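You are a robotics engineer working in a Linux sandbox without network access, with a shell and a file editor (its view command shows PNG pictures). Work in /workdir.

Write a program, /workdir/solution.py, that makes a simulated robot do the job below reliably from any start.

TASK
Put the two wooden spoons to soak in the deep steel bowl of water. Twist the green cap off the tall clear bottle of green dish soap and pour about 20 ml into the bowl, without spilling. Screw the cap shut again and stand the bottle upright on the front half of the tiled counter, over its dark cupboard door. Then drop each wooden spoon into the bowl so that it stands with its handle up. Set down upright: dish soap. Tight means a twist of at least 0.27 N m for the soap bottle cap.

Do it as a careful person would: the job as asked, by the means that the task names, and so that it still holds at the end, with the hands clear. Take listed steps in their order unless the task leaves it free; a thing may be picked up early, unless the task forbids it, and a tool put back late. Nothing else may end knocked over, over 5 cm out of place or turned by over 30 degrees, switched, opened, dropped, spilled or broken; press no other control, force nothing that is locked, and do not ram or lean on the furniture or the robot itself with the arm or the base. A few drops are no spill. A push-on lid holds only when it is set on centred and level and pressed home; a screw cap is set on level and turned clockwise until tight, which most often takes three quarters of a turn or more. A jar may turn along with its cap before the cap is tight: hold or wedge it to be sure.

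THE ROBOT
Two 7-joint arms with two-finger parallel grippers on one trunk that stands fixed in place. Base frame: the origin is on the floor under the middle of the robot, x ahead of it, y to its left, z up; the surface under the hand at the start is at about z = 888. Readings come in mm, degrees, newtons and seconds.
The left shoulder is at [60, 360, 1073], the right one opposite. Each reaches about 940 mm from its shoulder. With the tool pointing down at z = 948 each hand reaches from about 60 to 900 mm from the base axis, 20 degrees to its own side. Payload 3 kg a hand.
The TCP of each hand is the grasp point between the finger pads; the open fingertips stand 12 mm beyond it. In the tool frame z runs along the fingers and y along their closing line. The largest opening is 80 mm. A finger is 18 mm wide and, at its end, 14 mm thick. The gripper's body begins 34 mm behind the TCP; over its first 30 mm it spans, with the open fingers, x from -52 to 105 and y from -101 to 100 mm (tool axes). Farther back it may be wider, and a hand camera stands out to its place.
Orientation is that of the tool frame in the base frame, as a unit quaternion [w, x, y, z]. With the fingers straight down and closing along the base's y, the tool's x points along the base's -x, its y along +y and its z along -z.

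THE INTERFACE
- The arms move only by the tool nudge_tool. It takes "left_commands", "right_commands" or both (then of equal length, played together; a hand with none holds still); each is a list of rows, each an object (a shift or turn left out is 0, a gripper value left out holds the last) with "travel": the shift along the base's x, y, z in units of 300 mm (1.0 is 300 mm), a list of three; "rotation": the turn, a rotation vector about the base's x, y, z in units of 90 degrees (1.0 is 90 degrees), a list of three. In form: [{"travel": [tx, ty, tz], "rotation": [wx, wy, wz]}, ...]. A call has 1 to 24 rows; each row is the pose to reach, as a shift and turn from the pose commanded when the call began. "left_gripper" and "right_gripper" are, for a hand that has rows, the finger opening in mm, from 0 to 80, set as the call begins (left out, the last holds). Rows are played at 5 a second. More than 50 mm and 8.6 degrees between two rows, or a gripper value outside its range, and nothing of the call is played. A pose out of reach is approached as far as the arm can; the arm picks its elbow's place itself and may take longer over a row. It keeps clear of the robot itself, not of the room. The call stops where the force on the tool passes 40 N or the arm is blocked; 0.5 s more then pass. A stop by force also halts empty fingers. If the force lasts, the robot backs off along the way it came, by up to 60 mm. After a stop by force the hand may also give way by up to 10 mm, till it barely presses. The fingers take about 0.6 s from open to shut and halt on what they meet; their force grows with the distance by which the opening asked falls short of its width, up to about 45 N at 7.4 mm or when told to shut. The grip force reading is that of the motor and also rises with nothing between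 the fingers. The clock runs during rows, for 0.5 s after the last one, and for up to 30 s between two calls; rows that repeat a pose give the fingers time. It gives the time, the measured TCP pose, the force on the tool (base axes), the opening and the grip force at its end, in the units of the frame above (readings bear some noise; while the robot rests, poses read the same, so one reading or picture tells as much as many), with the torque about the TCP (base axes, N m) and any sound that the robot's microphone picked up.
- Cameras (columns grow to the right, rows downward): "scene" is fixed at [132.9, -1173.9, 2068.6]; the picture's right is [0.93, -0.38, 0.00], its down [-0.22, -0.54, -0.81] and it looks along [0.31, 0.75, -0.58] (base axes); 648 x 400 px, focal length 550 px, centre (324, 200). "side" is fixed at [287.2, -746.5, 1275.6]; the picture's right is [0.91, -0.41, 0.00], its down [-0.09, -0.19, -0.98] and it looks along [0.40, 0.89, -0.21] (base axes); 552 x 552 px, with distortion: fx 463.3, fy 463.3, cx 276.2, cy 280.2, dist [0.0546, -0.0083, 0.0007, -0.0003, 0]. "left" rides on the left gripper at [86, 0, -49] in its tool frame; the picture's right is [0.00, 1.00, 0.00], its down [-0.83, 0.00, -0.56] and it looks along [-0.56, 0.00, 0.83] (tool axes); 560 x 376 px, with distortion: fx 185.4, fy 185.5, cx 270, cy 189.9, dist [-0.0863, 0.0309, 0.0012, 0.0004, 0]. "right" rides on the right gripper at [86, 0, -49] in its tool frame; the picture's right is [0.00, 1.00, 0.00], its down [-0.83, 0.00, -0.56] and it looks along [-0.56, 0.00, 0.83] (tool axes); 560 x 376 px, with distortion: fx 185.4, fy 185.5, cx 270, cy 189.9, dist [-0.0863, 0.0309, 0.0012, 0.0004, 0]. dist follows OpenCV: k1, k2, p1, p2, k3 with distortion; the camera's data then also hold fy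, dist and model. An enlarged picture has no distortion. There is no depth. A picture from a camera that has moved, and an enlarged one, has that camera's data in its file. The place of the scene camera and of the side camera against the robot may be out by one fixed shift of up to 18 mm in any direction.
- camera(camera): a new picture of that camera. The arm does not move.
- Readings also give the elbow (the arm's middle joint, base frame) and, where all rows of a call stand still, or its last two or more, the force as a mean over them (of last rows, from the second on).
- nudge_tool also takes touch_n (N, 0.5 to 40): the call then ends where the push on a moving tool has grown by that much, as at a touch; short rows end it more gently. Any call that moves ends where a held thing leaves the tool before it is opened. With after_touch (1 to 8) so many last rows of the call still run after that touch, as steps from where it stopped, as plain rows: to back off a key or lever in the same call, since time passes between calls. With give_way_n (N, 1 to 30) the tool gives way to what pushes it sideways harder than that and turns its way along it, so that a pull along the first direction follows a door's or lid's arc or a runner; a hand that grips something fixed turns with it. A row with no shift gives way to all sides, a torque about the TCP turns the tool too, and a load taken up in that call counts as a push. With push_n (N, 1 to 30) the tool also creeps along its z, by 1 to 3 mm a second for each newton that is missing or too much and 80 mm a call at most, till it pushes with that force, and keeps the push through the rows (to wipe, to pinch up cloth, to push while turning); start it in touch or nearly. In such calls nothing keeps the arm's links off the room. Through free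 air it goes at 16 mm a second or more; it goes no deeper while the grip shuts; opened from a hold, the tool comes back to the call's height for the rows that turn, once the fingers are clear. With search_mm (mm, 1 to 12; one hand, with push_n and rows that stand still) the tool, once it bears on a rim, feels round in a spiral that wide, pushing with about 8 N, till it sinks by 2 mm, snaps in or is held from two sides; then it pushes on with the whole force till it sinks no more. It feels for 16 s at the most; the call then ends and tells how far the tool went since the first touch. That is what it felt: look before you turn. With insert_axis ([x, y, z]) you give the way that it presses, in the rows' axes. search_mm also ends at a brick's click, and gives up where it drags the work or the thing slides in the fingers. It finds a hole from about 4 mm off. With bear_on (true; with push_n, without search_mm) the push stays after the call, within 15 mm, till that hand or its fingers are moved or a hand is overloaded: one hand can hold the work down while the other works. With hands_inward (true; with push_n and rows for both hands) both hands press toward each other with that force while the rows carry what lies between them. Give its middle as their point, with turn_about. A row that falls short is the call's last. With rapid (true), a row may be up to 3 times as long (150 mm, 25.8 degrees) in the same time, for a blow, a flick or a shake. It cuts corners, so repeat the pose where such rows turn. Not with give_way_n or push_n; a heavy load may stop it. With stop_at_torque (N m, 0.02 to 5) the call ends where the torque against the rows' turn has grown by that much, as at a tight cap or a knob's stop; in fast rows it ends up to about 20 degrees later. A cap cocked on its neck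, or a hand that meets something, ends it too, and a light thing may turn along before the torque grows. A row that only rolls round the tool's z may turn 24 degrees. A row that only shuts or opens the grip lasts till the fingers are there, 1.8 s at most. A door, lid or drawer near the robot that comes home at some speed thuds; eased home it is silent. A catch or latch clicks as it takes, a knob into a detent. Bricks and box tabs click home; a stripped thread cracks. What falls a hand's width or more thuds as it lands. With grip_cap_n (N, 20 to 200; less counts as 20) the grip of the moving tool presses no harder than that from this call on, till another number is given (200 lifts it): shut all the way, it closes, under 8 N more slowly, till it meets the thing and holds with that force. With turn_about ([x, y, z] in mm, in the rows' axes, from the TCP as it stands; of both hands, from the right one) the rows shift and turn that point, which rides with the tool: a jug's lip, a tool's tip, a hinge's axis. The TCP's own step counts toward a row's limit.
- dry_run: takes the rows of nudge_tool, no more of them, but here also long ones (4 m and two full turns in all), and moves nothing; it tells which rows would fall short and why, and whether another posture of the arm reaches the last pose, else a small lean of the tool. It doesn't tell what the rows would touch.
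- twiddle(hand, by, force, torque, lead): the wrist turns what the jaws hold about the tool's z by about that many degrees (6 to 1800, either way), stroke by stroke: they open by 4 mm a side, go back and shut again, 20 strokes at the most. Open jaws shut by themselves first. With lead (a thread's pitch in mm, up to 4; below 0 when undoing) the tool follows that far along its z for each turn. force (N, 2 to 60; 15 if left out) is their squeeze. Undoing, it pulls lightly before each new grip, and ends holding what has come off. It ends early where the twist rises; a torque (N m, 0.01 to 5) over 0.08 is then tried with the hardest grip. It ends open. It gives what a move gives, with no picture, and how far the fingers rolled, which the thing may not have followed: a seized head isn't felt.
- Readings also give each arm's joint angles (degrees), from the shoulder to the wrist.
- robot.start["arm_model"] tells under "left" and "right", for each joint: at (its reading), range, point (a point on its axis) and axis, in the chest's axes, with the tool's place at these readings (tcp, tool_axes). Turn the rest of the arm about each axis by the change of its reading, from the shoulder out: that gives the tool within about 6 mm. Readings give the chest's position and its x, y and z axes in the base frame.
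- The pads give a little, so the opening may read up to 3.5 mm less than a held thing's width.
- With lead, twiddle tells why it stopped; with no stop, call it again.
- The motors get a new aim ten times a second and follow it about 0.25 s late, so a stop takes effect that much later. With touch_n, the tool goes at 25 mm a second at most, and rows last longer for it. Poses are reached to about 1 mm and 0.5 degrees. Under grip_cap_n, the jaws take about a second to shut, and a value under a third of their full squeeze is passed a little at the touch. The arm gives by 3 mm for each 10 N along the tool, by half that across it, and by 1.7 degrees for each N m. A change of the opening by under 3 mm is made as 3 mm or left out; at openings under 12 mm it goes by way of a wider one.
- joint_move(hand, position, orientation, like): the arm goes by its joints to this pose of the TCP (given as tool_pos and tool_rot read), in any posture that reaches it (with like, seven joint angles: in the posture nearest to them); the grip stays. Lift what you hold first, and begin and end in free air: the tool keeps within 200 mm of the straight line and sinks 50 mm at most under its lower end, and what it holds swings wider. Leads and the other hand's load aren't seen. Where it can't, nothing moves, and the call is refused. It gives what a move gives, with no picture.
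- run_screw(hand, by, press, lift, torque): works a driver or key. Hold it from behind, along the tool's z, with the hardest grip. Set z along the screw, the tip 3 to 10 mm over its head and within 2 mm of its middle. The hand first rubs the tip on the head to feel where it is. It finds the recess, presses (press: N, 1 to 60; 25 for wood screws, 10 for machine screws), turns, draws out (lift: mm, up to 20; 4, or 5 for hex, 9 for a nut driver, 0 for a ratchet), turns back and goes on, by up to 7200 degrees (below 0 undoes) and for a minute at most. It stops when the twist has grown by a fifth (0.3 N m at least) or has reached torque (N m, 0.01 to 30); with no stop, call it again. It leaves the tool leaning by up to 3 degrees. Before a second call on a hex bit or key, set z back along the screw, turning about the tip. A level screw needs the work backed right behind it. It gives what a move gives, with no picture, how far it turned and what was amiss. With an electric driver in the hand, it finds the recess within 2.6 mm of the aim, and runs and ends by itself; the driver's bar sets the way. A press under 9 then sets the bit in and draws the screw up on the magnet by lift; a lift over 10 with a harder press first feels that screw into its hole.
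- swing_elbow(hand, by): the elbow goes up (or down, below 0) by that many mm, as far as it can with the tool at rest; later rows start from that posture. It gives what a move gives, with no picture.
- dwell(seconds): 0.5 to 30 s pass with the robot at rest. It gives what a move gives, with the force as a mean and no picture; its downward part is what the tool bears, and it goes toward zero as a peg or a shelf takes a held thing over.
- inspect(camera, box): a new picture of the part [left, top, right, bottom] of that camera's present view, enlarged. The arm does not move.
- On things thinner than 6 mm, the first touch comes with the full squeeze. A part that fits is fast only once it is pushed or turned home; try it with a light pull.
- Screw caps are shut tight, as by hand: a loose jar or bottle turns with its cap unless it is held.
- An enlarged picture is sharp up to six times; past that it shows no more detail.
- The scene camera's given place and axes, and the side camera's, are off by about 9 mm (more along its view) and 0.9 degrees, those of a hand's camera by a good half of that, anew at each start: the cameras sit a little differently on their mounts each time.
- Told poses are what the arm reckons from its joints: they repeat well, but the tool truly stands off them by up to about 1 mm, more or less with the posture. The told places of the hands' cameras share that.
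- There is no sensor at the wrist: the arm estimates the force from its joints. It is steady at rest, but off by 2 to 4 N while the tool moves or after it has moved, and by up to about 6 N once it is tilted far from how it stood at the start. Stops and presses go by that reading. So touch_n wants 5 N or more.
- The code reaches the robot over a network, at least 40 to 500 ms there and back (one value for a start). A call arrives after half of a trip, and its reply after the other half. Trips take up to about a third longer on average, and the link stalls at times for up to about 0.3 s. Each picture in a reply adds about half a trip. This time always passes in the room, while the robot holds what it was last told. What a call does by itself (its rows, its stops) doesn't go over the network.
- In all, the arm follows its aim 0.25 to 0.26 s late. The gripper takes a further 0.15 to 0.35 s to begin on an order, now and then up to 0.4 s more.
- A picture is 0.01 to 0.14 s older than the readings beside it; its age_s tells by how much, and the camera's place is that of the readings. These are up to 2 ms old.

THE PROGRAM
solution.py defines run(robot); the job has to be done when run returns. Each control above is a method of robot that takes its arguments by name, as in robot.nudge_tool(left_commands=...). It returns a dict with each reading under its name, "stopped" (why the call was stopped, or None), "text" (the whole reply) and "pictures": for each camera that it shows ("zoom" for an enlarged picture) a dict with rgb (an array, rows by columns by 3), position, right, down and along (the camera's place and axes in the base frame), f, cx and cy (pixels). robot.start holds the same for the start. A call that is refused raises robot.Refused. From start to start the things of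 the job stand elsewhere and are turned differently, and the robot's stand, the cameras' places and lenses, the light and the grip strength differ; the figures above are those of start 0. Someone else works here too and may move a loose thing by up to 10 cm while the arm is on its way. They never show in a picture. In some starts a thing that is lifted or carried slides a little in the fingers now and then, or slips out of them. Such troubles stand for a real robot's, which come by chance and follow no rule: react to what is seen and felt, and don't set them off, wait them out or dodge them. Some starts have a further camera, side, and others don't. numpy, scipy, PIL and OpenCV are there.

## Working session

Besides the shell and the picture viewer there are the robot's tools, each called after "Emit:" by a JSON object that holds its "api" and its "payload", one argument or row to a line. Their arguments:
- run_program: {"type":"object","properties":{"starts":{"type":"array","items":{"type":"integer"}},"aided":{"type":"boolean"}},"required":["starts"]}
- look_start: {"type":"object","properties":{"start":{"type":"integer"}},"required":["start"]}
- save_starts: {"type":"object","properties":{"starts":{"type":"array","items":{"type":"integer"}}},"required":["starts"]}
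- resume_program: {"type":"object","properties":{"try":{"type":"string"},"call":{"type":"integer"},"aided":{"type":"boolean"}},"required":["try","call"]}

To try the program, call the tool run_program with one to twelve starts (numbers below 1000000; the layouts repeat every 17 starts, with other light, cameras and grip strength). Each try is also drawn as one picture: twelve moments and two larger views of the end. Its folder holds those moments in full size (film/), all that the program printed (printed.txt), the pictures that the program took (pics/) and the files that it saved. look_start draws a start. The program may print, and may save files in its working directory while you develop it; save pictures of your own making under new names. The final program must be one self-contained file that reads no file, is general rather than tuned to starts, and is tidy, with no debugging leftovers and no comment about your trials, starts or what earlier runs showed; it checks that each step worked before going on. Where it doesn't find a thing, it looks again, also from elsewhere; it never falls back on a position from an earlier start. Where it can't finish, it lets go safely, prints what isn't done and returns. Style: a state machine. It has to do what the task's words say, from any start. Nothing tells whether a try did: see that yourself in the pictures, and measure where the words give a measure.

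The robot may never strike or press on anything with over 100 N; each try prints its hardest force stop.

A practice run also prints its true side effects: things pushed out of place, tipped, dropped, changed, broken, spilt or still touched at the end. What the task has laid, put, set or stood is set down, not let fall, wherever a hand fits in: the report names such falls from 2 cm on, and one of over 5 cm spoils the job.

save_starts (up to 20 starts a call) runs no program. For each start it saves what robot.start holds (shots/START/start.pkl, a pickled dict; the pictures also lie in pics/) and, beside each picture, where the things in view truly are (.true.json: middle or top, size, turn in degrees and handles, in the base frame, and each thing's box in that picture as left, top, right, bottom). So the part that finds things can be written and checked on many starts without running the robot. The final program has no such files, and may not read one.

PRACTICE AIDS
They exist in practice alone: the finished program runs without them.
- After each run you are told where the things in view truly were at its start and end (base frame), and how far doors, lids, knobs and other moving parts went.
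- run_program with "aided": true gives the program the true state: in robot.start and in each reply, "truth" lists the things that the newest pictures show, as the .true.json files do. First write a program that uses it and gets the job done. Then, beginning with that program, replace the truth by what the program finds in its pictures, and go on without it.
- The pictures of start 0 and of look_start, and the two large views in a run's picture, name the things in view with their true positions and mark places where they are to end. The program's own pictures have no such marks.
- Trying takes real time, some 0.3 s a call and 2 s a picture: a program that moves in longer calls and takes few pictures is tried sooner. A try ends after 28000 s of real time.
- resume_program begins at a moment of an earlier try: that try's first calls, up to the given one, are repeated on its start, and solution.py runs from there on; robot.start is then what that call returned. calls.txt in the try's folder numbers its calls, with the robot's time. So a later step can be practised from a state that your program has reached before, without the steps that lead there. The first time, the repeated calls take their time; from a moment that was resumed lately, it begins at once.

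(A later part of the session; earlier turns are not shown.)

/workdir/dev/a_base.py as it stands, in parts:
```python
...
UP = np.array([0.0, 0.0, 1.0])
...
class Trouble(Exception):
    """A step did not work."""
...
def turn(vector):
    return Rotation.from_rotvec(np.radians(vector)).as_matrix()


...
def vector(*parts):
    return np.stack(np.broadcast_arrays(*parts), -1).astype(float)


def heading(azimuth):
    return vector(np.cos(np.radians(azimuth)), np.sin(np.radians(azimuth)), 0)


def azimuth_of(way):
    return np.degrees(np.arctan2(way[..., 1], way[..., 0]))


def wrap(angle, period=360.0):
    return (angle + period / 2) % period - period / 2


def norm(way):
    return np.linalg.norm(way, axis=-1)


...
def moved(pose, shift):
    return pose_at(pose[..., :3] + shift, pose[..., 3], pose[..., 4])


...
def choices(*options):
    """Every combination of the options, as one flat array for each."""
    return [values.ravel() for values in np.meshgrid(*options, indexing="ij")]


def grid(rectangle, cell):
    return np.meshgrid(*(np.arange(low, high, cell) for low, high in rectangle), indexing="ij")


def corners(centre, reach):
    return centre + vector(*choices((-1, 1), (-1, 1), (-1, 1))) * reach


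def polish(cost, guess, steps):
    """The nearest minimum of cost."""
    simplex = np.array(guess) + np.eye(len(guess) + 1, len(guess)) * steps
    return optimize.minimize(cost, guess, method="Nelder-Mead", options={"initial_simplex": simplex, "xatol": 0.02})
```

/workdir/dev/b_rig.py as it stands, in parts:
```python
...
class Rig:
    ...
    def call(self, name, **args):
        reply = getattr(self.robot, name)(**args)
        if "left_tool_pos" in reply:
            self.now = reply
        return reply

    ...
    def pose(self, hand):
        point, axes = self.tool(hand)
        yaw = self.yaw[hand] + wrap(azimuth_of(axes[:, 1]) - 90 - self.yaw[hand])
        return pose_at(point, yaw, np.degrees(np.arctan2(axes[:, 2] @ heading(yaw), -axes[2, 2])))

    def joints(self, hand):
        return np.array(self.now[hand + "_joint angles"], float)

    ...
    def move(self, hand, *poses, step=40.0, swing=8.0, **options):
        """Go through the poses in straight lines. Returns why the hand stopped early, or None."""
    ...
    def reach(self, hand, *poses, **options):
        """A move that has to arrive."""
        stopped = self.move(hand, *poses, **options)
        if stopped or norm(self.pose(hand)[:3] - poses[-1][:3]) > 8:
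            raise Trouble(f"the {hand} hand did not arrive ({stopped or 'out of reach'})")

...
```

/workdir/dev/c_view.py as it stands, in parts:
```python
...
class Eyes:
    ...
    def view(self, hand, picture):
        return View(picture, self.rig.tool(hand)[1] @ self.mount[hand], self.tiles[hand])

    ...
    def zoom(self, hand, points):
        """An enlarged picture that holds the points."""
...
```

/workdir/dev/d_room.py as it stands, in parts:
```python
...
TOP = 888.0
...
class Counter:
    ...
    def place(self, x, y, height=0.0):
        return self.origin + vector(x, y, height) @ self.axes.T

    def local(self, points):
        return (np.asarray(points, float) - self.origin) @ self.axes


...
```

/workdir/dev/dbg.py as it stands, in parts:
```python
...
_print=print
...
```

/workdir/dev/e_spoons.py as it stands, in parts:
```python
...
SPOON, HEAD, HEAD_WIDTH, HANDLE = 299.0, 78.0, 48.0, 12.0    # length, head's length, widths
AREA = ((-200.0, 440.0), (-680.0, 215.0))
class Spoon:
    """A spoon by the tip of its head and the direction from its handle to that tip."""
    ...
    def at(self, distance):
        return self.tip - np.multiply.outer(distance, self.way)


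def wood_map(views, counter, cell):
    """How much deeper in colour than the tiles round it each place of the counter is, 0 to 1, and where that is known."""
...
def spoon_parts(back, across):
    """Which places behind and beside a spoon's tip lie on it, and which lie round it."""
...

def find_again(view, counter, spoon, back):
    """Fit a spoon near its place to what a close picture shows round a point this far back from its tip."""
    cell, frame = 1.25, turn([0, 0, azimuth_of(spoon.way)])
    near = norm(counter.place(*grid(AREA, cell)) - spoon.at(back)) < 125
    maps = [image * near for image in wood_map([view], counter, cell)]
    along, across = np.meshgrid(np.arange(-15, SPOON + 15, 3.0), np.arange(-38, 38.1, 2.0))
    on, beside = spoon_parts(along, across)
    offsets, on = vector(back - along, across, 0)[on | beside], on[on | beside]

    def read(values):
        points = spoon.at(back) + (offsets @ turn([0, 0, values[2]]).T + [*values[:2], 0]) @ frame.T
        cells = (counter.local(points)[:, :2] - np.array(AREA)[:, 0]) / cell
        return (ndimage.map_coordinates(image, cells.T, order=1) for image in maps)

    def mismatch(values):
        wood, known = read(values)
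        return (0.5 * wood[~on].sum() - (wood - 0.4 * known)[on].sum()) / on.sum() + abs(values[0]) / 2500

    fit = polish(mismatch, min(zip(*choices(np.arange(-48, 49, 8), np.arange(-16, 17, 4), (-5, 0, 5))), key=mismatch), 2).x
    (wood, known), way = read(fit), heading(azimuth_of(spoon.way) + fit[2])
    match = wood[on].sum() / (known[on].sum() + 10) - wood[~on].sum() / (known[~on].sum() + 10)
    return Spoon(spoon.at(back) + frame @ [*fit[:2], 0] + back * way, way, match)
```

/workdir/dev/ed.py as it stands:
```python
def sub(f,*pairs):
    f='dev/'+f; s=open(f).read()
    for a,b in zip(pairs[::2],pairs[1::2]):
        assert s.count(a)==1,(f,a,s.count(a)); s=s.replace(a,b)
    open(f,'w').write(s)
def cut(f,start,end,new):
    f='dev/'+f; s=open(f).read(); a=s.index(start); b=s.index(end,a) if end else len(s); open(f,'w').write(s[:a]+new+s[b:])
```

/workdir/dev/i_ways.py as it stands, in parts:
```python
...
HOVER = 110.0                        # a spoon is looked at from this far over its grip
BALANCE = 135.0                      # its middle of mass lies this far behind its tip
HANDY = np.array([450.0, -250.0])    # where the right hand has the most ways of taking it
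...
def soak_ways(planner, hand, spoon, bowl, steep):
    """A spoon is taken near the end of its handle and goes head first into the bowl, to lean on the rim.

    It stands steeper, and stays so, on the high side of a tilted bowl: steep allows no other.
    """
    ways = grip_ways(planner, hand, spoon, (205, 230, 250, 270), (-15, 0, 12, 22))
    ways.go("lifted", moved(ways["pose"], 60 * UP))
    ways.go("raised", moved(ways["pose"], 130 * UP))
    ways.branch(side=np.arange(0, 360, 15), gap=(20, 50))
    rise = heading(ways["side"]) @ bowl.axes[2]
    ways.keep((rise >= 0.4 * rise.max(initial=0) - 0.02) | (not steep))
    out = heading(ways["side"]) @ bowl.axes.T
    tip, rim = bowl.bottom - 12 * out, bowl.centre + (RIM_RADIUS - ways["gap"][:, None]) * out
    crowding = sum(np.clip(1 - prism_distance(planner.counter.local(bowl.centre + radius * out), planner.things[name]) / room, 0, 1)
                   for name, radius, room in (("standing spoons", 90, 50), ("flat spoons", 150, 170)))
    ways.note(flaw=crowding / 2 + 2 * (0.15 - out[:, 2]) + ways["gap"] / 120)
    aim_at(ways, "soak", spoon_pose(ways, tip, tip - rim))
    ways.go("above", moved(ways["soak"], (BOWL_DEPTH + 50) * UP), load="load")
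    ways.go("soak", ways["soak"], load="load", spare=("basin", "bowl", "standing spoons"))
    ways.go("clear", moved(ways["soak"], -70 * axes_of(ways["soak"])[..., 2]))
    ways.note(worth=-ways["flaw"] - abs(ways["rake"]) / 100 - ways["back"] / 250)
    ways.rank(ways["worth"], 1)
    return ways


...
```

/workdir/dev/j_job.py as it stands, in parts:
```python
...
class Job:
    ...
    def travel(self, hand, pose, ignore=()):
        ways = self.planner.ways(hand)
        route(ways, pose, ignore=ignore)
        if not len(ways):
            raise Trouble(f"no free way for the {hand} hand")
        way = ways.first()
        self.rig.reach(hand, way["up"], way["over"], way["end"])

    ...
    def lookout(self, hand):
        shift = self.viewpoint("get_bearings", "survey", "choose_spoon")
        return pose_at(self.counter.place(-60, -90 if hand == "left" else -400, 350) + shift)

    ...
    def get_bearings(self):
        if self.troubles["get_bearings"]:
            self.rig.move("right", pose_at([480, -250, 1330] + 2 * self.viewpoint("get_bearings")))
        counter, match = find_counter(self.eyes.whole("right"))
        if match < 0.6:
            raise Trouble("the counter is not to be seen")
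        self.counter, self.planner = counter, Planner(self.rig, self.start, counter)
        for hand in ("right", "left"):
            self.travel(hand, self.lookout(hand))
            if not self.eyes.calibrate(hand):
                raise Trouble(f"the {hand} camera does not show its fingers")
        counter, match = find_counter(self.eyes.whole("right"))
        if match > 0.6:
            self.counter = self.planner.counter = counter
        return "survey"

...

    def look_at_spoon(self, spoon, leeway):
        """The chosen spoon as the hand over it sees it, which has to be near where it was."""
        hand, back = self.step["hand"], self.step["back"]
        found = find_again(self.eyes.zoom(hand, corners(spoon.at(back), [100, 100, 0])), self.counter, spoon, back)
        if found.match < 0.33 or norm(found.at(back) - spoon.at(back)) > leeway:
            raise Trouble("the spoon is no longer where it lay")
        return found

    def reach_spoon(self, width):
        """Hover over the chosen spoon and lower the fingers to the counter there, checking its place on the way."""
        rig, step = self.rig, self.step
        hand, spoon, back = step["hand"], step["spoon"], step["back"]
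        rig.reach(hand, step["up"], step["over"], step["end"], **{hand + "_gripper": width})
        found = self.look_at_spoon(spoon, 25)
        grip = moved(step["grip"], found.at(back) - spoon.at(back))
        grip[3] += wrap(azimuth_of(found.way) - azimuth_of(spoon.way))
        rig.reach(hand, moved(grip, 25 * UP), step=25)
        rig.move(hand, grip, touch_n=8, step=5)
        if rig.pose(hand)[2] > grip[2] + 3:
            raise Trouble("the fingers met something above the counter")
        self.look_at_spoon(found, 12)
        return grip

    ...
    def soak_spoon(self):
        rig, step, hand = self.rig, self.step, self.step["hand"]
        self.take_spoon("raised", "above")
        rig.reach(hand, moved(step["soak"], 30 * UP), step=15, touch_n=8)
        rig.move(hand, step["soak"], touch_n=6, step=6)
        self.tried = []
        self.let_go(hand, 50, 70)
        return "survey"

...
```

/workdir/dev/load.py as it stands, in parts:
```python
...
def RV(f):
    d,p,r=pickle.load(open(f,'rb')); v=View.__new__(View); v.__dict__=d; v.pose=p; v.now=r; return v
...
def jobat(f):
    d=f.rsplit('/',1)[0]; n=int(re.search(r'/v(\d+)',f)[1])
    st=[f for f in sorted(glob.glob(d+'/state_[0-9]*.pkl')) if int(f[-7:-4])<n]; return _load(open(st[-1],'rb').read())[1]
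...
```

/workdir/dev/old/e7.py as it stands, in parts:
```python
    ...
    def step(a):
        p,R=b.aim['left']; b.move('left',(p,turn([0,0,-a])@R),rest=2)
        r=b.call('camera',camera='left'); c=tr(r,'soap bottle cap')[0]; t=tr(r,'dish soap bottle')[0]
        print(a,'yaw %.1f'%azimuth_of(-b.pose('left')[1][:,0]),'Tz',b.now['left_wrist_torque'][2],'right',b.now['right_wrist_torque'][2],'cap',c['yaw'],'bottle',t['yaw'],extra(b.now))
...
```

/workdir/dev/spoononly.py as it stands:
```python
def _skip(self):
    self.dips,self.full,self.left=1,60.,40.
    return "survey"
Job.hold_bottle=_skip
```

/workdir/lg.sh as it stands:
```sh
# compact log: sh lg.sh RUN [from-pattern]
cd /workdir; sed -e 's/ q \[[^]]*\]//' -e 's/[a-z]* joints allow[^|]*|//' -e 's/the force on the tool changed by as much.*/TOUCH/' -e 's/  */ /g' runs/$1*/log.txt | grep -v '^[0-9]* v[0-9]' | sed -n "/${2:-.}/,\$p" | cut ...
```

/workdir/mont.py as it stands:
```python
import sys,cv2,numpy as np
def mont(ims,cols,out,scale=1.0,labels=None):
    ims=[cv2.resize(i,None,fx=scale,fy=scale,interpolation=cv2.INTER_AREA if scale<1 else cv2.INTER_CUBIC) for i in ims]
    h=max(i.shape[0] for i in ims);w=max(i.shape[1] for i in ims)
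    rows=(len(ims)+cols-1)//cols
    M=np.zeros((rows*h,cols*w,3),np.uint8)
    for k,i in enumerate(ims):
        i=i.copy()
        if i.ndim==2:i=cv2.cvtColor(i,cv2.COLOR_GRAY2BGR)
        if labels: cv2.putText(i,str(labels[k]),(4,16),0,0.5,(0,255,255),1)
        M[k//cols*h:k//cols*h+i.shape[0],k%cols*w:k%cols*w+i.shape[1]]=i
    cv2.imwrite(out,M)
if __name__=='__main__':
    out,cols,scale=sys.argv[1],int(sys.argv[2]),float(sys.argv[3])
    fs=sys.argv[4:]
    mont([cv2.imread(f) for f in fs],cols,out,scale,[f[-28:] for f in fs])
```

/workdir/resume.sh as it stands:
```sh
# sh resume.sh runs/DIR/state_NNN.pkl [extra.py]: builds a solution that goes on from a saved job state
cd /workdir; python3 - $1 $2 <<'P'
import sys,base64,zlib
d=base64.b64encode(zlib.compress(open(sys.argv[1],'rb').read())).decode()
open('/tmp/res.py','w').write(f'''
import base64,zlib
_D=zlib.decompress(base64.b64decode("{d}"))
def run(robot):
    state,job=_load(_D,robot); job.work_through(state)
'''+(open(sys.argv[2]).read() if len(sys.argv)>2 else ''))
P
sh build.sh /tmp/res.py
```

```bash
cd /workdir && sh lg.sh 025_start3 choose_spoon 170 | grep -v "'bottle'" | head -40; sh lg.sh 027_start3 choose_spoon 150 | grep -v "'bottle'" | head -20
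```

```text
===== choose_spoon 112
113 t256 nudge l [ 330.2 400.3 1299.9 360.1 -0.1] F [-0.4 -0.7 0.8] w 69.7 
114 t259 nudge r [ 330.3 -450.6 1300.2 0. 0.1] F [-0.3 1.3 3. ] w 79.9 
 plan_spoons state=soak_spoon hand=right spoon=Spoon[ 596.4 -236.8 894. ] az 103 p -0 m 0.66 merit=1.00 back=275 flip=1 rake=0 side=345 gap=50 5.8s
===== soak_spoon 114
115 t269 nudge r {'right_gripper': 45.0} [ 624.2 -358.8 1009.7 102.8 0.1] F [-0.7 2.2 2.8] w 44.9 
 find_again (Spoon[ 597.3 -235.6 894. ] az 102 p -0 m 1.00, 0.83) 0.2s
117 t272 nudge r [ 623.1 -358.2 925.1 101.9 0.1] F [-0.1 0.5 2.7] w 44.9 
 truth ('spoon', ([602, -205, 896], 102, 0))
118 t275 nudge r {'touch_n': 8} [ 624.1 -358.8 900.5 102. 0.1] F [0. 1.5 7.5] w 44.9 
119 t276 nudge r {'right_gripper': 0.0} [ 623.9 -358.7 900.5 101.9 -0.1] F [0.2 0.9 3.2] w 23.8 stops so far: 1, the hardest at 40 N | stopped in row 1 (right hand): the 
 truth ('spoon', ([596, -180, 896], 100, 0))
PRINT soak spoon: the spoon is not in the fingers
===== free_hands 119
120 t278 nudge r {'right_gripper': 63.8} [ 623.9 -358.8 900.7 101.9 0. ] F [-0.2 0.8 2.9] w 63.6 stops so far: 1, the hardest at 40 N
121 t280 nudge r [ 624.2 -358.7 990.6 101.9 0. ] F [-2.1 1.5 1.7] w 63.6 stops so far: 1, the hardest at 40 N
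===== survey 121
122 t285 nudge r [ 617.5 -149.4 1237.9 -0.1 0.1] F [-1.4 1.6 2.9] w 63.6 stops so far: 1, the hardest at 40 N
123 t288 nudge l [ 615.8 160.1 1238. 360.1 -0.1] F [-0.8 1.6 0.4] w 69.7 stops so far: 1, the hardest at 40 N
 find_foot [639.7 306.6 888. ] 0.1s
 find_bowl (Bowl[ 775.7 -130.1 909.9][ 7.9 -4.1], 0.78) 0.4s
 find_standing () 0.5s
 find_spoons (Spoon[ 595.5 -181.9 894. ] az 100 p -0 m 0.73, Spoon[828. 122. 894.] az -0 p -0 m 0.76) 1.4s
===== choose_spoon 130
131 t299 nudge l [ 329.9 400.1 1299.5 360. 0.2] F [-0.7 1. 0.3] w 69.7 stops so far: 1, the hardest at 40 N
132 t303 nudge r [ 329.8 -450.4 1300.3 0. 0.1] F [0. 3. 3.2] w 63.6 stops so far: 1, the hardest at 40 N
 plan_spoons state=soak_spoon hand=right spoon=Spoon[ 595.5 -181.9 894. ] az 100 p -0 m 0.73 merit=1.00 back=275 flip=-1 rake=12 side=60 gap=20 7.4s
===== soak_spoon 132
133 t315 nudge r {'right_gripper': 45.0} [ 618.4 -305.4 1011.5 -79.4 -12. ] F [-1.7 1.2 2.7] w 44.5 stops so far: 1, the hardest at 40 N
 find_again (Spoon[ 594.1 -176.3 894. ] az 101 p -0 m 1.00, 0.79) 0.2s
135 t318 nudge r [ 617.8 -299.7 926.5 -79.4 -12. ] F [-1.3 1.3 3.4] w 44.5 stops so far: 1, the hardest at 40 N
136 t320 nudge r {'touch_n': 8} [ 618.1 -299.7 902.1 -78.9 -12.1] F [-1.3 2. 6.6] w 44.5 stops so far: 1, the hardest at 40 N
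137 t321 nudge r {'right_gripper': 0.0} [ 618.1 -300.1 902.4 -79.1 -12.1] F [-0.2 2. 3.8] w 12.9 stops so far: 2, the hardest at 40 N | stopped in row 1 (right hand): the
 truth ('spoon', ([596, -180, 896], 101, 1))
138 t324 nudge r [ 618.3 -299.5 961.5 -79.1 -12.1] F [-0.7 0. 3. ] w 17.0 stops so far: 2, the hardest at 40 N
 truth ('spoon', ([596, -180, 896], 101, 0))
139 t328 nudge r [ 746.6 -143. 1176.6 4.9 31.6] F [-1.5 0.8 2.6] w 17.0 stops so far: 2, the hardest at 40 N
140 t331 nudge r [ 828.9 -39.2 1231. 58.8 60.1] F [-1.6 0.8 2.5] w 17.0 stops so far: 2, the hardest at 40 N
PRINT soak spoon: the spoon is not in the fingers
===== free_hands 140
===== choose_spoon 50
51 t83 nudge l [ 330.3 400.2 1300.4 0.1 -0.1] F [ 0.2 1.6 -0.2] w 70.0 
52 t87 nudge r [ 330.2 -450. 1300.1 0. 0. ] F [-0.3 0.8 2.4] w 79.9 
 plan_spoons state=soak_spoon hand=right spoon=Spoon[ 596.3 -236.6 894. ] az 103 p -0 m 0.66 merit=0.92 back=270 flip=-1 rake=22 side=60 gap=20 3.7s
===== soak_spoon 52
53 t94 nudge r {'right_gripper': 45.0} [ 623.2 -353.8 1013.7 -77. -22. ] F [-0.7 1. 2.1] w 44.9 
 find_again Spoon[ 595.9 -236.6 894. ] az 103 p -0 m 0.74 0.2s
55 t97 nudge r [ 623.1 -354.6 928.5 -77.4 -22.1] F [-0.9 1.1 2.7] w 44.9 
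56 t100 nudge r {'touch_n': 8} [ 622. -353.7 904.9 -76.9 -22. ] F [-1.3 1.5 2. ] w 44.9 
 find_again Spoon[ 595.5 -236.2 894. ] az 103 p -0 m 0.48 0.2s
58 t102 nudge r {'right_gripper': 0.0} [ 622.1 -353.7 904.9 -76.9 -22. ] F [-1.2 1.5 1.9] w 10.9 
 truth ('spoon', ([595, -235, 896], 103, 1))
59 t104 nudge r [ 622.6 -355.1 963.7 -77.4 -21.8] F [-0.6 1.9 2.1] w 10.9 
 truth ('spoon', ([596, -236, 954], 103, 1))
60 t110 nudge r [ 767.4 -142. 1172. 10. 21.5] F [-1.3 1.9 1.9] w 10.9 
 truth ('spoon', ([687, -156, 1082], -170, 44))
61 t112 nudge r [ 839.9 -37.4 1210.7 54. 43.7] F [-0.5 1.8 1.9] w 10.9 
 truth ('spoon', ([815, -71, 1096], -126, 66))
62 t120 nudge r {'touch_n': 8} [ 839.3 -38.4 1044.3 53.4 43.7] F [-0.8 1.1 0.7] w 10.9 
63 t122 nudge r {'touch_n': 6} [ 839.5 -38.1 1014.7 53.7 43.5] F [-0.9 0.9 1.8] w 11.2 
```

```bash
cd /workdir && cat > dev/t7.py <<'E'
exec(open('dev/load.py').read())
def true_spoon(f,sp):
    d=f.rsplit('/',1)[0]; c=[]
    for m in re.finditer(r"\('spoon', \(\[(-?\d+), (-?\d+), (89[567])\], (-?\d+)",open(d+'/log.txt').read()):
        x,y,z,a=map(int,m.groups()); w=heading(a); c.append(Spoon(np.array([x,y,894.])+w*SPOON/2,w))
    c=[s for s in c if abs(wrap(azimuth_of(s.way)-azimuth_of(sp.way)))<12 and norm(s.at(150)-sp.at(150))<15]
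    return c[0] if c else sp
ims=[]
fs=[f for p in sys.argv[1:] for f in sorted(glob.glob('runs/%s*look_at_spoon.pkl'%p))]
rng=np.random.default_rng(0); rows=[]
for f in fs:
    v=RV(f); j=jobat(f); s=j.step; sp=true_spoon(f,s['spoon']); out=[]
    for off in (0,-30,30):
        g=Spoon(sp.tip+off*sp.way+2*np.cross(UP,sp.way),sp.way)
        r=find_again(v,j.counter,g,s['back']+off)
        d=r.at(s['back'])-sp.at(s['back'])
        out.append('%4.0f %3.0f %2.0f %.2f'%(d@sp.way,d@np.cross(UP,sp.way),wrap(azimuth_of(r.way)-azimuth_of(sp.way)),r.match))
    _print(f[5:8],f[14:20],s['state'][:5],'%d %2d %2d'%(s['back'],s['flip'],s['rake']),'z%4.0f'%v.pose[2],' |'.join(out))
E
python3 - <<'E'
exec(open('dev/ed.py').read())
sub('e_spoons.py','''    near = norm(counter.place(*grid(AREA, cell)) - spoon.at(back)) < 125
    maps = [image * near for image in wood_map([view], counter, cell)]''','''    steep = norm(counter.place(*grid(AREA, cell)) - view.eye) < 1.9 * (view.eye[2] - TOP)
    maps = [image * steep for image in wood_map([view], counter, cell)]''')
E
python3 dev/t7.py 027_start1/ 027_start3/ 027_start4/ 027_start5/ 027_start6/v0[56]
```

```text
027 1/v056 soak_ 270  1  0 z1011   -1   1 -0 0.86 |  -4   1 -0 0.85 |  -1   1 -0 0.86
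027 1/v059 soak_ 270  1  0 z 901   -6  -3 -12 0.69 |  -8  -4 -13 0.68 |  -6  -3 -12 0.69
027 1/v082 shift 100 -1  0 z1011   -5   2 -1 0.83 |  -5   2 -1 0.83 |  -5   2 -1 0.83
027 1/v085 shift 100 -1  0 z 902   -4   2  0 0.93 |  -4   2  0 0.93 |  -4   2  0 0.93
027 1/v106 soak_ 270 -1 22 z1014    1  -0 -1 0.82 |   4  -0 -1 0.83 |   4  -0 -1 0.83
027 1/v109 soak_ 270 -1 22 z 904   18  -0 -1 0.60 |  18  -0 -1 0.60 |  30  -0 -1 0.63
027 3/v054 soak_ 270 -1 22 z1014    2   1 -0 0.75 | -29   1 -0 0.73 |   7   1 -0 0.77
027 3/v057 soak_ 270 -1 22 z 905   16   1 -0 0.55 | -28   1 -0 0.47 |  31   2 -1 0.58
027 3/v080 shift 180 -1 15 z1013  -32   5 -0 0.54 | -26   4 -1 0.56 | -17   4 -1 0.60
027 3/v097 shift 180 -1 15 z1013  -24   5 -1 0.63 | -30   5 -1 0.61 | -18   5 -1 0.66
027 3/v114 shift 270  1 15 z1012    0   1 -0 0.89 |  -1   1 -0 0.89 |   1   1 -0 0.89
027 3/v117 shift 270  1 15 z 903  -10   2  3 0.56 | -16   1  2 0.51 |  30 -15 -5 0.00
027 3/v137 soak_ 270  1 12 z1013    0  -1 -1 0.76 |  -5  -1 -1 0.75 |  -2  -1 -1 0.76
027 3/v140 soak_ 270  1 12 z 903   -8  -1  0 0.65 | -14  -0  5 0.59 |  30 -15 -5 0.00
027 3/v155 soak_ 270  1 12 z1013   -1  -1 -1 0.77 |  -4  -1 -1 0.76 |  -1  -1 -1 0.77
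027 3/v158 soak_ 270  1 12 z 903   -7  -1 -0 0.61 | -13  -1  2 0.60 |  30 -15 -5 0.00
027 4/v054 shift 230  1  0 z1011   -1   2  2 0.71 |  -5   2  2 0.70 |  -2   2  2 0.71
027 4/v057 shift 230  1  0 z 902    1   6  6 0.49 |  -4   6  8 0.50 |  -1   7  8 0.51
027 4/v077 soak_ 270 -1 22 z1013    1  -2  1 0.84 |   1  -2  1 0.84 |   4  -2  1 0.85
027 4/v080 soak_ 270 -1 22 z 904    2  -1  1 0.77 |   3  -1  1 0.77 |   6  -2  1 0.78
027 4/v102 shift 135 -1 45 z1014    0   3 -1 0.67 |  -5   3 -1 0.67 |  -2   3 -1 0.68
027 4/v105 shift 135 -1 45 z 905    3   2 -1 0.78 |   3   2 -1 0.78 |   4   2 -0 0.78
027 5/v054 soak_ 205  1 12 z1013  -16  -1 -1 0.77 | -22  -0 -1 0.75 | -10  -1 -1 0.78
027 5/v057 soak_ 205  1 12 z 903   -6  -4 -3 0.74 | -30  -3 -4 0.64 |  -1  -2 -1 0.76
027 5/v072 soak_ 205  1 12 z1013  -16  -1 -1 0.76 | -28  -0 -1 0.72 | -10  -1 -1 0.76
027 5/v075 soak_ 205  1 12 z 903   -7  -5 -4 0.72 | -31  -4 -5 0.65 |  -1  -1 -1 0.76
027 5/v100 shift 180 -1 30 z1014  -12   4 -1 0.71 | -12   4 -1 0.71 |  -9   4 -1 0.72
027 5/v103 shift 180 -1 30 z 905  -12   2 -0 0.51 | -12   4 -1 0.55 | -12   4 -1 0.55
027 5/v123 shift 100 -1  0 z1012   -4  -1  1 0.76 |  -5  -1  1 0.76 |  -4  -1  1 0.76
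027 5/v126 shift 100 -1  0 z 902   -3   3 -2 0.84 |  -3   4 -3 0.84 |  -3   3 -2 0.84
027 6/v057 nudge 205  1 22 z1016   -8   3 -0 0.66 | -29   4 -1 0.63 |  -8   3 -0 0.66
027 6/v060 nudge 205  1 22 z 904    0   0 -5 0.00 | -30   3 -5 0.00 |  30  -3 -5 0.00
```

```bash
cd /workdir && for s in 4 5; do grep -n "nudge l" runs/027_start$s/log.txt | tail -22 | sed -e 's/F \[[^]]*\]//' -e 's/{[^}]*}//' -e 's/  */ /g' | cut -c1-120; echo; done
```

```text
103:63 t101 nudge l [626.5 0.7 901.7 -88.9 0. ] w 40.4 q [30, 32, 2, 99, -2, 49, -55] 
104:64 t103 nudge l [626.1 0.4 992.2 -88.9 0. ] w 40.4 q [30, 25, 3, 95, -2, 59, -55] 
106:65 t107 nudge l [ 658.8 161. 1237.3 -0. 0.2] w 40.4 q [26, 15, -10, 75, 3, 90, 17] 
120:74 t119 nudge l [ 330.3 400.1 1300.2 -0.1 -0.3] w 40.4 q [21, -50, -15, 125, -12, 104, 8] 
147:90 t167 nudge l [ 658.9 160.5 1237.8 0.1 0.2] w 40.4 q [26, 15, -9, 75, 2, 90, 17] 
160:98 t175 nudge l [ 329.9 400.3 1300.5 0. 0. ] w 40.4 q [21, -50, -15, 125, -12, 104, 8] 
164:100 t185 nudge l [ 681.8 178.3 1252.6 -146.4 -35.6] w 45.2 q [43, 4, -20, 96, -32, 63, -113] 
165:101 t189 nudge l [ 924.9 120.6 1013.7 -185. -45. ] w 45.2 q [23, 56, -12, 59, -2, 22, -163] 
169:103 t191 nudge l [ 932.5 124.8 929.5 -186. -45.2] w 45.2 q [21, 65, -10, 55, -3, 16, -163] 
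170:104 t194 nudge l [ 932.4 123.1 905.3 -185.4 -44.9] w 45.2 q [21, 68, -10, 52, -3, 16, -162] 
173:106 t196 nudge l [ 932.3 123. 905.2 -185.5 -44.7] w 10.0 q [21, 68, -10, 52, -3, 16, -162] 
175:107 t198 nudge l [ 931.2 124.2 958.6 -186. -45.2] w 10.0 q [22, 62, -12, 56, -1, 18, -165] 
177:108 t202 nudge l [627.2 24.5 959.5 -89.1 -45.2] w 10.0 q [73, 61, -56, 68, 7, 93, -64] 
179:109 t205 nudge l [626.5 24.2 904.9 -89.1 -44.7] w 10.0 q [73, 64, -54, 70, 10, 88, -62] 
181:110 t207 nudge l [626.5 24.1 904.4 -89.1 -44.4] w 16.0 q [73, 64, -54, 71, 10, 88, -62] 
183:111 t209 nudge l [626.5 24.1 904.5 -89.1 -44.4] w 40.0 q [73, 64, -54, 71, 10, 88, -62] 
184:112 t211 nudge l [627.2 -38.3 968.7 -89.1 -44.4] w 40.0 q [63, 70, -51, 39, 10, 108, -60] 
186:113 t215 nudge l [ 659.3 160.7 1237.9 0.1 -0.5] w 40.0 q [68, 32, -73, 72, 30, 97, 2] 
202:122 t225 nudge l [ 704.4 205.2 1237.7 0.1 -0.1] w 40.0 q [53, 37, -67, 61, 34, 101, -2] 
218:131 t234 nudge l [ 624. 115.2 1263.4 0.1 0.1] w 40.0 q [77, 28, -76, 73, 28, 98, 8] 
237:141 t246 nudge l [ 659.2 160.1 1237.9 0. 0.3] w 40.0 q [70, 31, -74, 73, 30, 96, 2] 
253:150 t256 nudge l [ 703.7 205.5 1237.5 -0.1 -0.1] w 40.0 q [53, 37, -68, 61, 34, 101, -2] 

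175:106 t190 nudge l [586.1 -68.4 959. -90. -30.2] w 10.5 q [62, 47, -26, 68, -4, 88, -49] 
177:107 t193 nudge l [586.6 -68.4 905. -90. -30.2] w 10.5 q [63, 51, -27, 70, -2, 83, -48] 
179:108 t195 nudge l [586.5 -68.3 905. -90. -29.8] w 16.8 q [63, 50, -27, 71, -2, 82, -48] 
181:109 t197 nudge l [586.5 -68.3 905. -90. -29.8] w 39.8 q [63, 50, -27, 71, -2, 82, -48] 
182:110 t199 nudge l [ 586. -112.3 982.5 -90. -29.8] w 39.8 q [59, 57, -25, 47, -1, 100, -49] 
184:111 t203 nudge l [ 621.2 111.1 1238.3 -0.1 -0.1] w 39.8 q [59, 14, -42, 80, 10, 90, 18] 
199:121 t217 nudge l [ 329.6 400. 1300.2 0. 0.3] w 39.8 q [50, -59, -26, 124, -24, 110, 27] 
202:122 t224 nudge l [ 592.1 19.3 1011.6 -90.9 -0.3] w 44.5 q [82, 30, -58, 103, 27, 63, -76] 
205:124 t226 nudge l [588.7 16.1 926.5 -89.1 0.2] w 44.5 q [79, 36, -52, 107, 35, 55, -78] 
206:125 t229 nudge l [587.9 15.9 901.7 -88.5 -0.1] w 44.5 q [78, 38, -50, 107, 36, 52, -78] 
209:127 t231 nudge l [587.9 15.9 901.6 -88.5 -0.1] w 9.8 q [78, 38, -50, 107, 36, 52, -78] 
211:128 t233 nudge l [587.9 16.2 956.7 -88.5 -0.1] w 9.8 q [81, 33, -55, 106, 32, 57, -76] 
213:129 t235 nudge l [586.4 -78.3 955.6 -90.4 0.2] w 9.8 q [78, 41, -49, 91, 34, 63, -70] 
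215:130 t238 nudge l [586.4 -78.8 902.3 -90. 0.1] w 9.8 q [77, 46, -47, 93, 38, 58, -71] 
217:131 t240 nudge l [586.4 -78.8 902.4 -90. 0.1] w 15.6 q [77, 46, -47, 93, 38, 58, -71] 
219:132 t242 nudge l [586.4 -78.8 902.4 -90. 0.1] w 39.8 q [77, 46, -47, 93, 38, 58, -71] 
220:133 t244 nudge l [586.3 -77.8 992.2 -89.8 -0.1] w 39.8 q [79, 39, -51, 89, 32, 67, -68] 
222:134 t248 nudge l [ 621.3 111.2 1238. -0.1 0.2] w 39.8 q [82, 30, -80, 79, 30, 95, 6] 
238:143 t256 nudge l [ 666.6 157.4 1237.9 -0.2 -0.2] w 39.8 q [67, 34, -73, 70, 32, 98, 1] 
254:152 t264 nudge l [ 586.6 66.1 1263.2 0.3 -0. ] w 39.8 q [88, 29, -82, 76, 29, 98, 12] 
270:161 t272 nudge l [ 661.3 71.9 1268. -0.1 0.1] w 39.8 q [57, 40, -66, 48, 39, 108, 11] 
286:170 t279 nudge l [ 621.4 111.4 1238.9 -0.1 0.1] w 39.8 q [82, 30, -80, 78, 30, 95, 6] 
```

```bash
cd /workdir && python3 - <<'E'
exec(open('dev/ed.py').read())
cut('e_spoons.py','def find_again',None,'''def find_again(view, counter, spoon, back):
    """Fit a spoon's handle near its place to what a close picture shows round a point this far back from its tip."""
    cell, frame = 1.25, turn([0, 0, azimuth_of(spoon.way)])
    places = counter.place(*grid(AREA, cell))
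    near = (norm(places - spoon.at(back)) < 110) & (norm(places - spoon.at(HEAD / 2)) > 65)
    maps = [image * near for image in wood_map([view], counter, cell)]
    along, across = np.meshgrid(np.arange(HEAD, SPOON + 15, 3.0), np.arange(-19, 19.1, 2.0))
    on, beside = spoon_parts(along, across)
    offsets, on = vector(back - along, across, 0)[on | beside], on[on | beside]

    def read(values):
        points = spoon.at(back) + (offsets @ turn([0, 0, values[2]]).T + [*values[:2], 0]) @ frame.T
        cells = (counter.local(points)[:, :2] - np.array(AREA)[:, 0]) / cell
        return (ndimage.map_coordinates(image, cells.T, order=1) for image in maps)

    def mismatch(values):
        wood, known = read(values)
        return (0.5 * wood[~on].sum() - (wood - 0.4 * known)[on].sum()) / on.sum() + abs(values[0]) / 1000

    fit = polish(mismatch, min(zip(*choices(np.arange(-48, 49, 8), np.arange(-16, 17, 4), (-5, 0, 5))), key=mismatch), 2).x
    (wood, known), way = read(fit), heading(azimuth_of(spoon.way) + fit[2])
    match = wood[on].sum() / (known[on].sum() + 10) - wood[~on].sum() / (known[~on].sum() + 10)
    return Spoon(spoon.at(back) + frame @ [*fit[:2], 0] + back * way, way, match)
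''')
E
python3 dev/t7.py 027_start1/ 027_start2/ 027_start3/ 027_start4/ 027_start5/ 027_start6/v0[56] | cut -c5-
```

```text
1/v056 soak_ 270  1  0 z1011    0   1 -0 0.85 |  -2   1 -0 0.85 |   1   1 -0 0.85
1/v059 soak_ 270  1  0 z 901    0  -4 -1 0.68 |  -6  -3 -1 0.68 |  16  -6  0 0.68
1/v082 shift 100 -1  0 z1011    1   1 -1 0.72 | -29   2 -1 0.67 |  31   0 -1 0.70
1/v085 shift 100 -1  0 z 902    1   3 -0 0.70 | -29   3 -0 0.67 |  31   2 -1 0.68
1/v106 soak_ 270 -1 22 z1014    1  -1 -0 0.81 |   4  -1 -0 0.83 |   7  -1 -0 0.83
1/v109 soak_ 270 -1 22 z 904   15   1 -2 0.58 |  18   1 -2 0.59 |  30   0 -2 0.63
2/v054 soak_ 270 -1 22 z1014    0  -0 -0 0.77 |   1  -0 -0 0.77 |   4  -0 -0 0.78
2/v057 soak_ 270 -1 22 z 903   -0  -0  0 0.67 |   3   0  0 0.68 |   8   0  0 0.69
2/v079 shift 100  1 -30 z1015    1  -7 -3 0.57 | -29  -4 -2 0.56 |  28  -7 -3 0.54
2/v082 shift 100  1 -30 z 905   -1   1  1 0.53 | -29  -1  1 0.50 |  29  -1  0 0.46
2/v103 soak_ 270 -1 12 z1014    2  -1 -0 0.79 |   2  -1 -0 0.79 |   5  -1 -0 0.79
2/v106 soak_ 270 -1 12 z 903   -0  -1  1 0.62 |  -0  -1  1 0.62 |  30  -0  1 0.71
3/v054 soak_ 270 -1 22 z1014    1   1 -0 0.73 | -29   1 -0 0.71 |   7   1 -0 0.75
3/v057 soak_ 270 -1 22 z 905   13   2 -1 0.51 | -29   3 -2 0.45 |  31   1 -3 0.58
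3/v080 shift 180 -1 15 z1013    1   4 -2 0.52 | -29   5 -3 0.55 |  25   3 -2 0.50
3/v097 shift 180 -1 15 z1013    1   4 -1 0.60 | -30   5 -1 0.63 |  22   4 -1 0.59
3/v114 shift 270  1 15 z1012    0   1 -0 0.87 |  -4   1 -0 0.85 |  -1   1 -0 0.87
3/v117 shift 270  1 15 z 903   -8   1 -1 0.73 | -13   1 -1 0.72 |  -8   1 -1 0.73
3/v137 soak_ 270  1 12 z1013   -2  -1 -1 0.78 |  -5  -1 -1 0.76 |  -2  -1 -1 0.78
3/v140 soak_ 270  1 12 z 903  -11  -5 -3 0.63 | -15  -6 -3 0.63 |  30  -9 -1 0.66
3/v155 soak_ 270  1 12 z1013    1  -1 -1 0.78 |  -5  -1 -1 0.77 |  -2  -1 -1 0.78
3/v158 soak_ 270  1 12 z 903  -11  -5 -3 0.60 | -15  -5 -3 0.59 |  30  -9  0 0.62
4/v054 shift 230  1  0 z1011   -1   2  2 0.66 |  -5   2  2 0.65 |  -1   2  2 0.66
4/v057 shift 230  1  0 z 902   -0   6  5 0.47 | -22   4  5 0.40 |   1   6  5 0.47
4/v077 soak_ 270 -1 22 z1013    1  -2  1 0.83 |   1  -2  1 0.83 |   4  -2  1 0.83
4/v080 soak_ 270 -1 22 z 904    3  -2  1 0.74 |   2  -2  1 0.74 |   6  -2  1 0.75
4/v102 shift 135 -1 45 z1014   -2   7  3 0.53 | -30   5  0 0.55 |  29   6  1 0.53
4/v105 shift 135 -1 45 z 905   -0   4 -7 0.49 | -30   6 -1 0.57 |  30   2 -5 0.50
5/v054 soak_ 205  1 12 z1013    0  -1 -1 0.78 | -30  -0 -1 0.79 |   6  -1 -1 0.78
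5/v057 soak_ 205  1 12 z 903   -2  -4 -3 0.62 | -32  -3 -3 0.62 |  -1  -4 -3 0.61
5/v072 soak_ 205  1 12 z1013    1  -1 -1 0.78 | -30  -0 -1 0.79 |   6  -1 -1 0.78
5/v075 soak_ 205  1 12 z 903   -1  -5 -3 0.67 | -30  -3 -3 0.66 |  -1  -5 -3 0.66
5/v100 shift 180 -1 30 z1014   -0   6  1 0.63 | -30   6  1 0.63 |   8   5 -0 0.62
5/v103 shift 180 -1 30 z 905    0   5 -2 0.39 | -30   6 -4 0.31 |  27   4 -2 0.45
5/v123 shift 100 -1  0 z1012   -0   1  4 0.36 | -30  -4 -0 0.32 |  32   3  4 0.41
5/v126 shift 100 -1  0 z 902   -0 -10  0 0.28 | -30 -10  1 0.36 |  32 -11 -0 0.21
6/v057 nudge 205  1 22 z1016    1   3  0 0.77 | -30   3 -0 0.71 |   3   3  0 0.77
6/v060 nudge 205  1 22 z 904   16 -14  4 0.42 | -23   6  4 0.29 |  54 -12  6 0.53
```

```bash
cd /workdir && python3 - <<'E'
exec(open('dev/ed.py').read())
sub('e_spoons.py','''Fit a spoon's handle near its place to what a close picture shows round a point this far back from its tip."""''','''Fit a spoon near its place to what a close picture shows round a point this far back from its tip.

    It slides along its length only if that point is near the handle's end.
    """''',
'''    places = counter.place(*grid(AREA, cell))
    near = (norm(places - spoon.at(back)) < 110) & (norm(places - spoon.at(HEAD / 2)) > 65)
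''','''    near = norm(counter.place(*grid(AREA, cell)) - spoon.at(back)) < 115
''',"np.arange(HEAD, SPOON + 15, 3.0), np.arange(-19, 19.1, 2.0)","np.arange(-15, SPOON + 15, 3.0), np.arange(-38, 38.1, 2.0)",
"        return (0.5 * wood[~on].sum() - (wood - 0.4 * known)[on].sum()) / on.sum() + abs(values[0]) / 1000","        slide = abs(values[0]) / (2500 if back > 200 else 100)\n        return (0.5 * wood[~on].sum() - (wood - 0.4 * known)[on].sum()) / on.sum() + slide")
sub('j_job.py','''    def look_at_spoon(self, spoon, leeway):
        """The chosen spoon as the hand over it sees it, which has to be near where it was."""
        hand, back = self.step["hand"], self.step["back"]
        found = find_again(self.eyes.zoom(hand, corners(spoon.at(back), [100, 100, 0])), self.counter, spoon, back)
        if found.match < 0.33 or norm(found.at(back) - spoon.at(back)) > leeway:
            raise Trouble("the spoon is no longer where it lay")
        return found

''','',
'''checking its place on the way."""''','''by a fresh look."""''',
'''        found = self.look_at_spoon(spoon, 25)
''','''        found = find_again(self.eyes.zoom(hand, corners(spoon.at(back), [100, 100, 0])), self.counter, spoon, back)
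        if found.match < 0.33 or norm(found.at(back) - spoon.at(back)) > 25:
            raise Trouble("the spoon is no longer where it lay")
''','''        self.look_at_spoon(found, 12)
''','',
'''        rig.reach(hand, moved(step["soak"], 30 * UP), step=15, touch_n=8)
        rig.move(hand, step["soak"], touch_n=6, step=6)
''','''        rig.reach(hand, moved(step["soak"], 30 * UP), step=15, touch_n=8)
        rig.move(hand, step["soak"], touch_n=5, step=4)
''',
'''            self.travel(hand, self.lookout(hand))
        views =''','''            self.travel(hand, self.lookout(hand))
            if abs(self.rig.joints(hand)[2]) > 25:    # the upper arm has rolled: raise the elbow
                self.rig.call("swing_elbow", hand=hand, by=300)
        views =''')
sub('i_ways.py',"tip, rim = bowl.bottom - 12 * out,","tip, rim = bowl.bottom - 12 * out + DROP * UP,","BALANCE = 135.0 ","DROP = 16.0                          # it is let go this far over the bowl's bottom: pressing there rocks the bowl\nBALANCE = 135.0 ")
E
sed -i "s/look_at_spoon.pkl'%p/_spoon.pkl'%p/" dev/t7.py; python3 dev/t7.py 027_start1/ 027_start2/ 027_start3/ 027_start4/ 027_start5/ 027_start6/v0[56] | cut -c5- | grep z10;  sh resume.sh runs/027_start4/state_112.pkl dev/spoononly.py
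```

```text
1/v056 soak_ 270  1  0 z1011    0   1 -0 0.87 |  -3   1 -0 0.86 |   0   1 -0 0.87
1/v082 shift 100 -1  0 z1011   -1   2 -1 0.81 | -30   2 -2 0.55 |  30   1 -1 0.45
1/v106 soak_ 270 -1 22 z1014    1  -0 -1 0.82 |   4  -0 -1 0.83 |   4  -0 -1 0.83
2/v054 soak_ 270 -1 22 z1014    1  -0 -1 0.79 |   1  -0 -1 0.79 |   4  -0 -1 0.79
2/v079 shift 100  1 -30 z1015   -0  -2  0 0.69 | -30  -2 -1 0.44 |  30  -3 -0 0.42
2/v103 soak_ 270 -1 12 z1014    1  -1  1 0.80 |   1  -1  1 0.80 |   5  -1  1 0.80
3/v054 soak_ 270 -1 22 z1014    1   1 -0 0.75 | -30   0  0 0.73 |   6   1 -0 0.77
3/v080 shift 180 -1 15 z1013    0   4 -1 0.60 | -30   4 -1 0.54 | -17   4 -1 0.60
3/v097 shift 180 -1 15 z1013   -0   4 -2 0.65 | -30   5 -1 0.61 | -18   5 -1 0.66
3/v114 shift 270  1 15 z1012    0   1 -0 0.88 |  -3   1 -0 0.87 |   0   1 -0 0.88
3/v137 soak_ 270  1 12 z1013    0  -1 -1 0.80 |  -6  -1 -1 0.78 |   0  -1 -1 0.80
3/v155 soak_ 270  1 12 z1013    0  -1 -1 0.80 |  -6  -1 -1 0.78 |   0  -1 -1 0.80
4/v054 shift 230  1  0 z1011   -1   2  2 0.71 | -30   1  2 0.59 |  -2   2  2 0.71
4/v077 soak_ 270 -1 22 z1013    1  -2  1 0.84 |   1  -2  1 0.84 |   4  -2  1 0.85
4/v102 shift 135 -1 45 z1014    0   3 -1 0.67 | -30   4  0 0.54 |  30   5  0 0.53
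5/v054 soak_ 205  1 12 z1013   -0  -1 -1 0.79 | -30  -0 -1 0.74 |   5  -1 -1 0.80
5/v072 soak_ 205  1 12 z1013    0  -1 -1 0.79 | -30  -0 -1 0.74 |   4  -1 -1 0.80
5/v100 shift 180 -1 30 z1014   -0   4 -0 0.70 | -30   4 -0 0.56 | -10   4 -0 0.72
5/v123 shift 100 -1  0 z1012   -1  -1  1 0.72 | -30  -2  1 0.47 |  30  -0  1 0.41
6/v057 nudge 205  1 22 z1016    2   3 -0 0.73 | -30   3 -0 0.65 |   2   3 -0 0.73
1755 solution.py
```

Emit:
{"api": "resume_program", "payload": {
  "try": "027_start4",
  "call": 112,
  "aided": true
}}

```text
start 4: the program ran to its end; ended at 291 s after 35 calls; force stops 0; side effects: none; picture: runs/028_start4/film.png
truly, at the start (base frame, mm): dish soap bottle middle [746.0, 265.0, 1019.0], turned -15.0 degrees; mixer bowl middle [838.0, -137.0, 835.0], turned -90.0 degrees; tiled counter top [730.0, 250.0, 888.0], turned -90.0 degrees; wooden spoon middle [667.0, 11.0, 896.0], turned -87.0 degrees; wooden spoon middle [919.0, 122.0, 896.0], turned -5.0 degrees; soap bottle cap middle [746.0, 265.0, 1148.0], turned -15.0 degrees
truly, at the end (base frame, mm): dish soap bottle middle [650.0, 302.0, 1019.0], turned 73.0 degrees; mixer bowl middle [835.0, -137.0, 835.0], turned -89.0 degrees; tiled counter top [730.0, 250.0, 888.0], turned -90.0 degrees; wooden spoon middle [878.0, -87.0, 891.0], turned -134.0 degrees; wooden spoon middle [875.0, -136.0, 892.0], turned 159.0 degrees; soap bottle cap middle [650.0, 302.0, 1148.0], turned 73.0 degrees
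truly, parts that move: hand sink cold tap turns from 0 (shut) to 90 (open) degrees: 0 at the start, 0 to 0 on the way, 0 at the end; hand sink hot tap turns from 0 (shut) to 90 (open) degrees: 0 at the start, 0 to 0 on the way, 0 at the end; hand soap pump slides from 0 (shut) to 13 (open) mm: -0 at the start, -0 to -0 on the way, -0 at the end
Done, with 20 ml of soap.
```

```bash
cd /workdir && head -8 runs/028_start4/log.txt | cut -c1-330;  sh lg.sh 028_start4 choose_spoon 150 | grep -v "'bottle'" | head -40
```

```text
===== survey 0
1 t215 nudge l  [ 659.1  160.7 1238.3    0.2   -0.5] F [ 1.3  0.7 -0.6] w 40.0 q [69, 32, -74, 72, 30, 97, 2] 
   truth ('bottle', ([650, 302, 1019], 73, 0)) ('r bowl', ([835, -137, 835], -89, 9)) ('spoon', ([865, -79, 889], -132, 58)) ('spoon', ([627, 11, 896], 91, 0)) ('le cap', ([650, 302, 1148], 73, 0))
2 t217 swing l {'by': 300} [ 659.2  160.5 1237.9    0.2   -0.5] F [ 0.9  1.3 -0.2] w 40.0 q [42, 17, -30, 74, 8, 92, 14] 
3 t221 nudge r  [ 663.9 -149.6 1238.4   -0.2    0.2] F [1.  0.8 2.1] w 50.4 q [18, 17, 2, 72, -1, 91, 20] 
4 v004_l_survey
5 v005_r_survey
    find_foot [637.7 283.5 888. ] 0.1s
===== choose_spoon 10
11 t229 nudge l [ 329.7 400. 1300. 0.1 0. ] F [1.7 0.8 0. ] w 40.0 
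12 t233 nudge r [ 330. -449.3 1299.5 -0.1 0. ] F [-0.2 0.3 1.4] w 50.4 
 plan_spoons state=soak_spoon hand=right spoon=Spoon[624. 9.2 894. ] az 90 p -0 m 0.74 merit=0.38 back=250 flip=1 rake=0 side=0 gap=50 1.3s
===== soak_spoon 12
13 t238 nudge r {'right_gripper': 45.0} [ 625. -91.6 1012.1 90.2 -0.1] F [0.7 0. 0.8] w 45.2 
 find_again Spoon[625.9 8.5 894. ] az 91 p -0 m 0.77 0.2s
15 t241 nudge r [627.3 -92.6 926.7 91.3 0.2] F [1.4 0.3 1.5] w 45.2 
16 t243 nudge r {'touch_n': 8} [628.1 -91.9 901.4 90.6 -0.1] F [ 0.7 -0.5 1.2] w 45.2 
17 t245 nudge r {'right_gripper': 0.0} [628.1 -91.9 901.5 90.8 -0.1] F [ 0.6 -0.5 1.2] w 11.2 
18 t247 nudge r [627.1 -92.2 961.4 90.6 -0.2] F [0.9 0.1 0.1] w 11.2 
 truth ('spoon', ([626, 11, 956], 91, 0))
19 t252 nudge r [ 901.7 -139.8 1210.8 159. -67.4] F [0.5 0.6 0. ] w 11.2 
 truth ('spoon', ([870, -128, 1114], 160, 67))
20 t253 nudge r [ 901.3 -140.9 1210.4 158.5 -67.4] F [0.2 0.8 0.9] w 11.2 
 truth ('spoon', ([870, -129, 1113], 159, 67))
21 t260 nudge r {'touch_n': 8} [ 902.2 -141.3 1044.7 158.6 -67.7] F [0.1 0. 0.8] w 11.2 
 truth ('spoon', ([873, -84, 890], -136, 58)) ('spoon', ([871, -129, 947], 159, 68))
22 t263 nudge r {'touch_n': 5} [ 900.6 -140.7 1014.7 158.6 -67.7] F [0. 0. 0.] w 11.2 
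 truth ('spoon', ([877, -86, 891], -134, 65)) ('spoon', ([869, -128, 918], 159, 67))
23 t265 nudge r {'right_gripper': 17.2} [ 900.7 -140.8 1014.7 158.6 -67.7] F [0.3 0. 0.4] w 17.2 
 truth ('spoon', ([878, -87, 891], -134, 61)) ('spoon', ([875, -136, 892], 159, 60))
24 t266 nudge r {'right_gripper': 50.0} [ 900.6 -140.7 1014.7 158.6 -67.7] F [0.3 0. 0.5] w 50.0 
25 t268 nudge r [ 840.6 -117. 1041.1 158.6 -67.7] F [0.1 0.3 0.8] w 50.0 
===== survey 25
26 t273 nudge r [ 558.3 -144.8 1211.8 21.4 -8.8] F [0.6 0.5 0.8] w 50.0 
27 t276 nudge r [ 664.8 -149.9 1237.3 0.1 -0.3] F [1.8 0.8 0.5] w 50.0 
28 t277 swing r {'by': 300} [ 664.6 -150.1 1237.7 0.1 -0.2] F [0.8 0.4 1.4] w 50.0 
29 t281 nudge l [ 659.1 160.2 1239.1 -0.3 0.2] F [ 1.3 1.7 -0.1] w 40.0 
30 t282 swing l {'by': 300} [ 659.1 160.4 1238.7 -0.3 0.2] F [ 1.3 1.9 -0.2] w 40.0 
 find_foot [641.7 283.5 888. ] 0.1s
 find_bowl (Bowl[ 822.4 -128.5 909.8][ 7.7 -3.2], 0.81) 0.3s
 find_standing (Spoon[ 888.5 -128.9 881.1] az 159 p 51 m 1.01, Spoon[885.7 -74.5 902.9] az -124 p 67 m 0.77) 0.4s
===== park_hands 33
34 t288 nudge r [ 329.8 -449.9 1299.9 0.1 -0.2] F [-0.3 0.6 0. ] w 50.0 
35 t291 nudge l [ 329.4 400.1 1299.6 0.1 0.1] F [-0.1 1. 0.4] w 40.0 
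PRINT Done, with 20 ml of soap.
```

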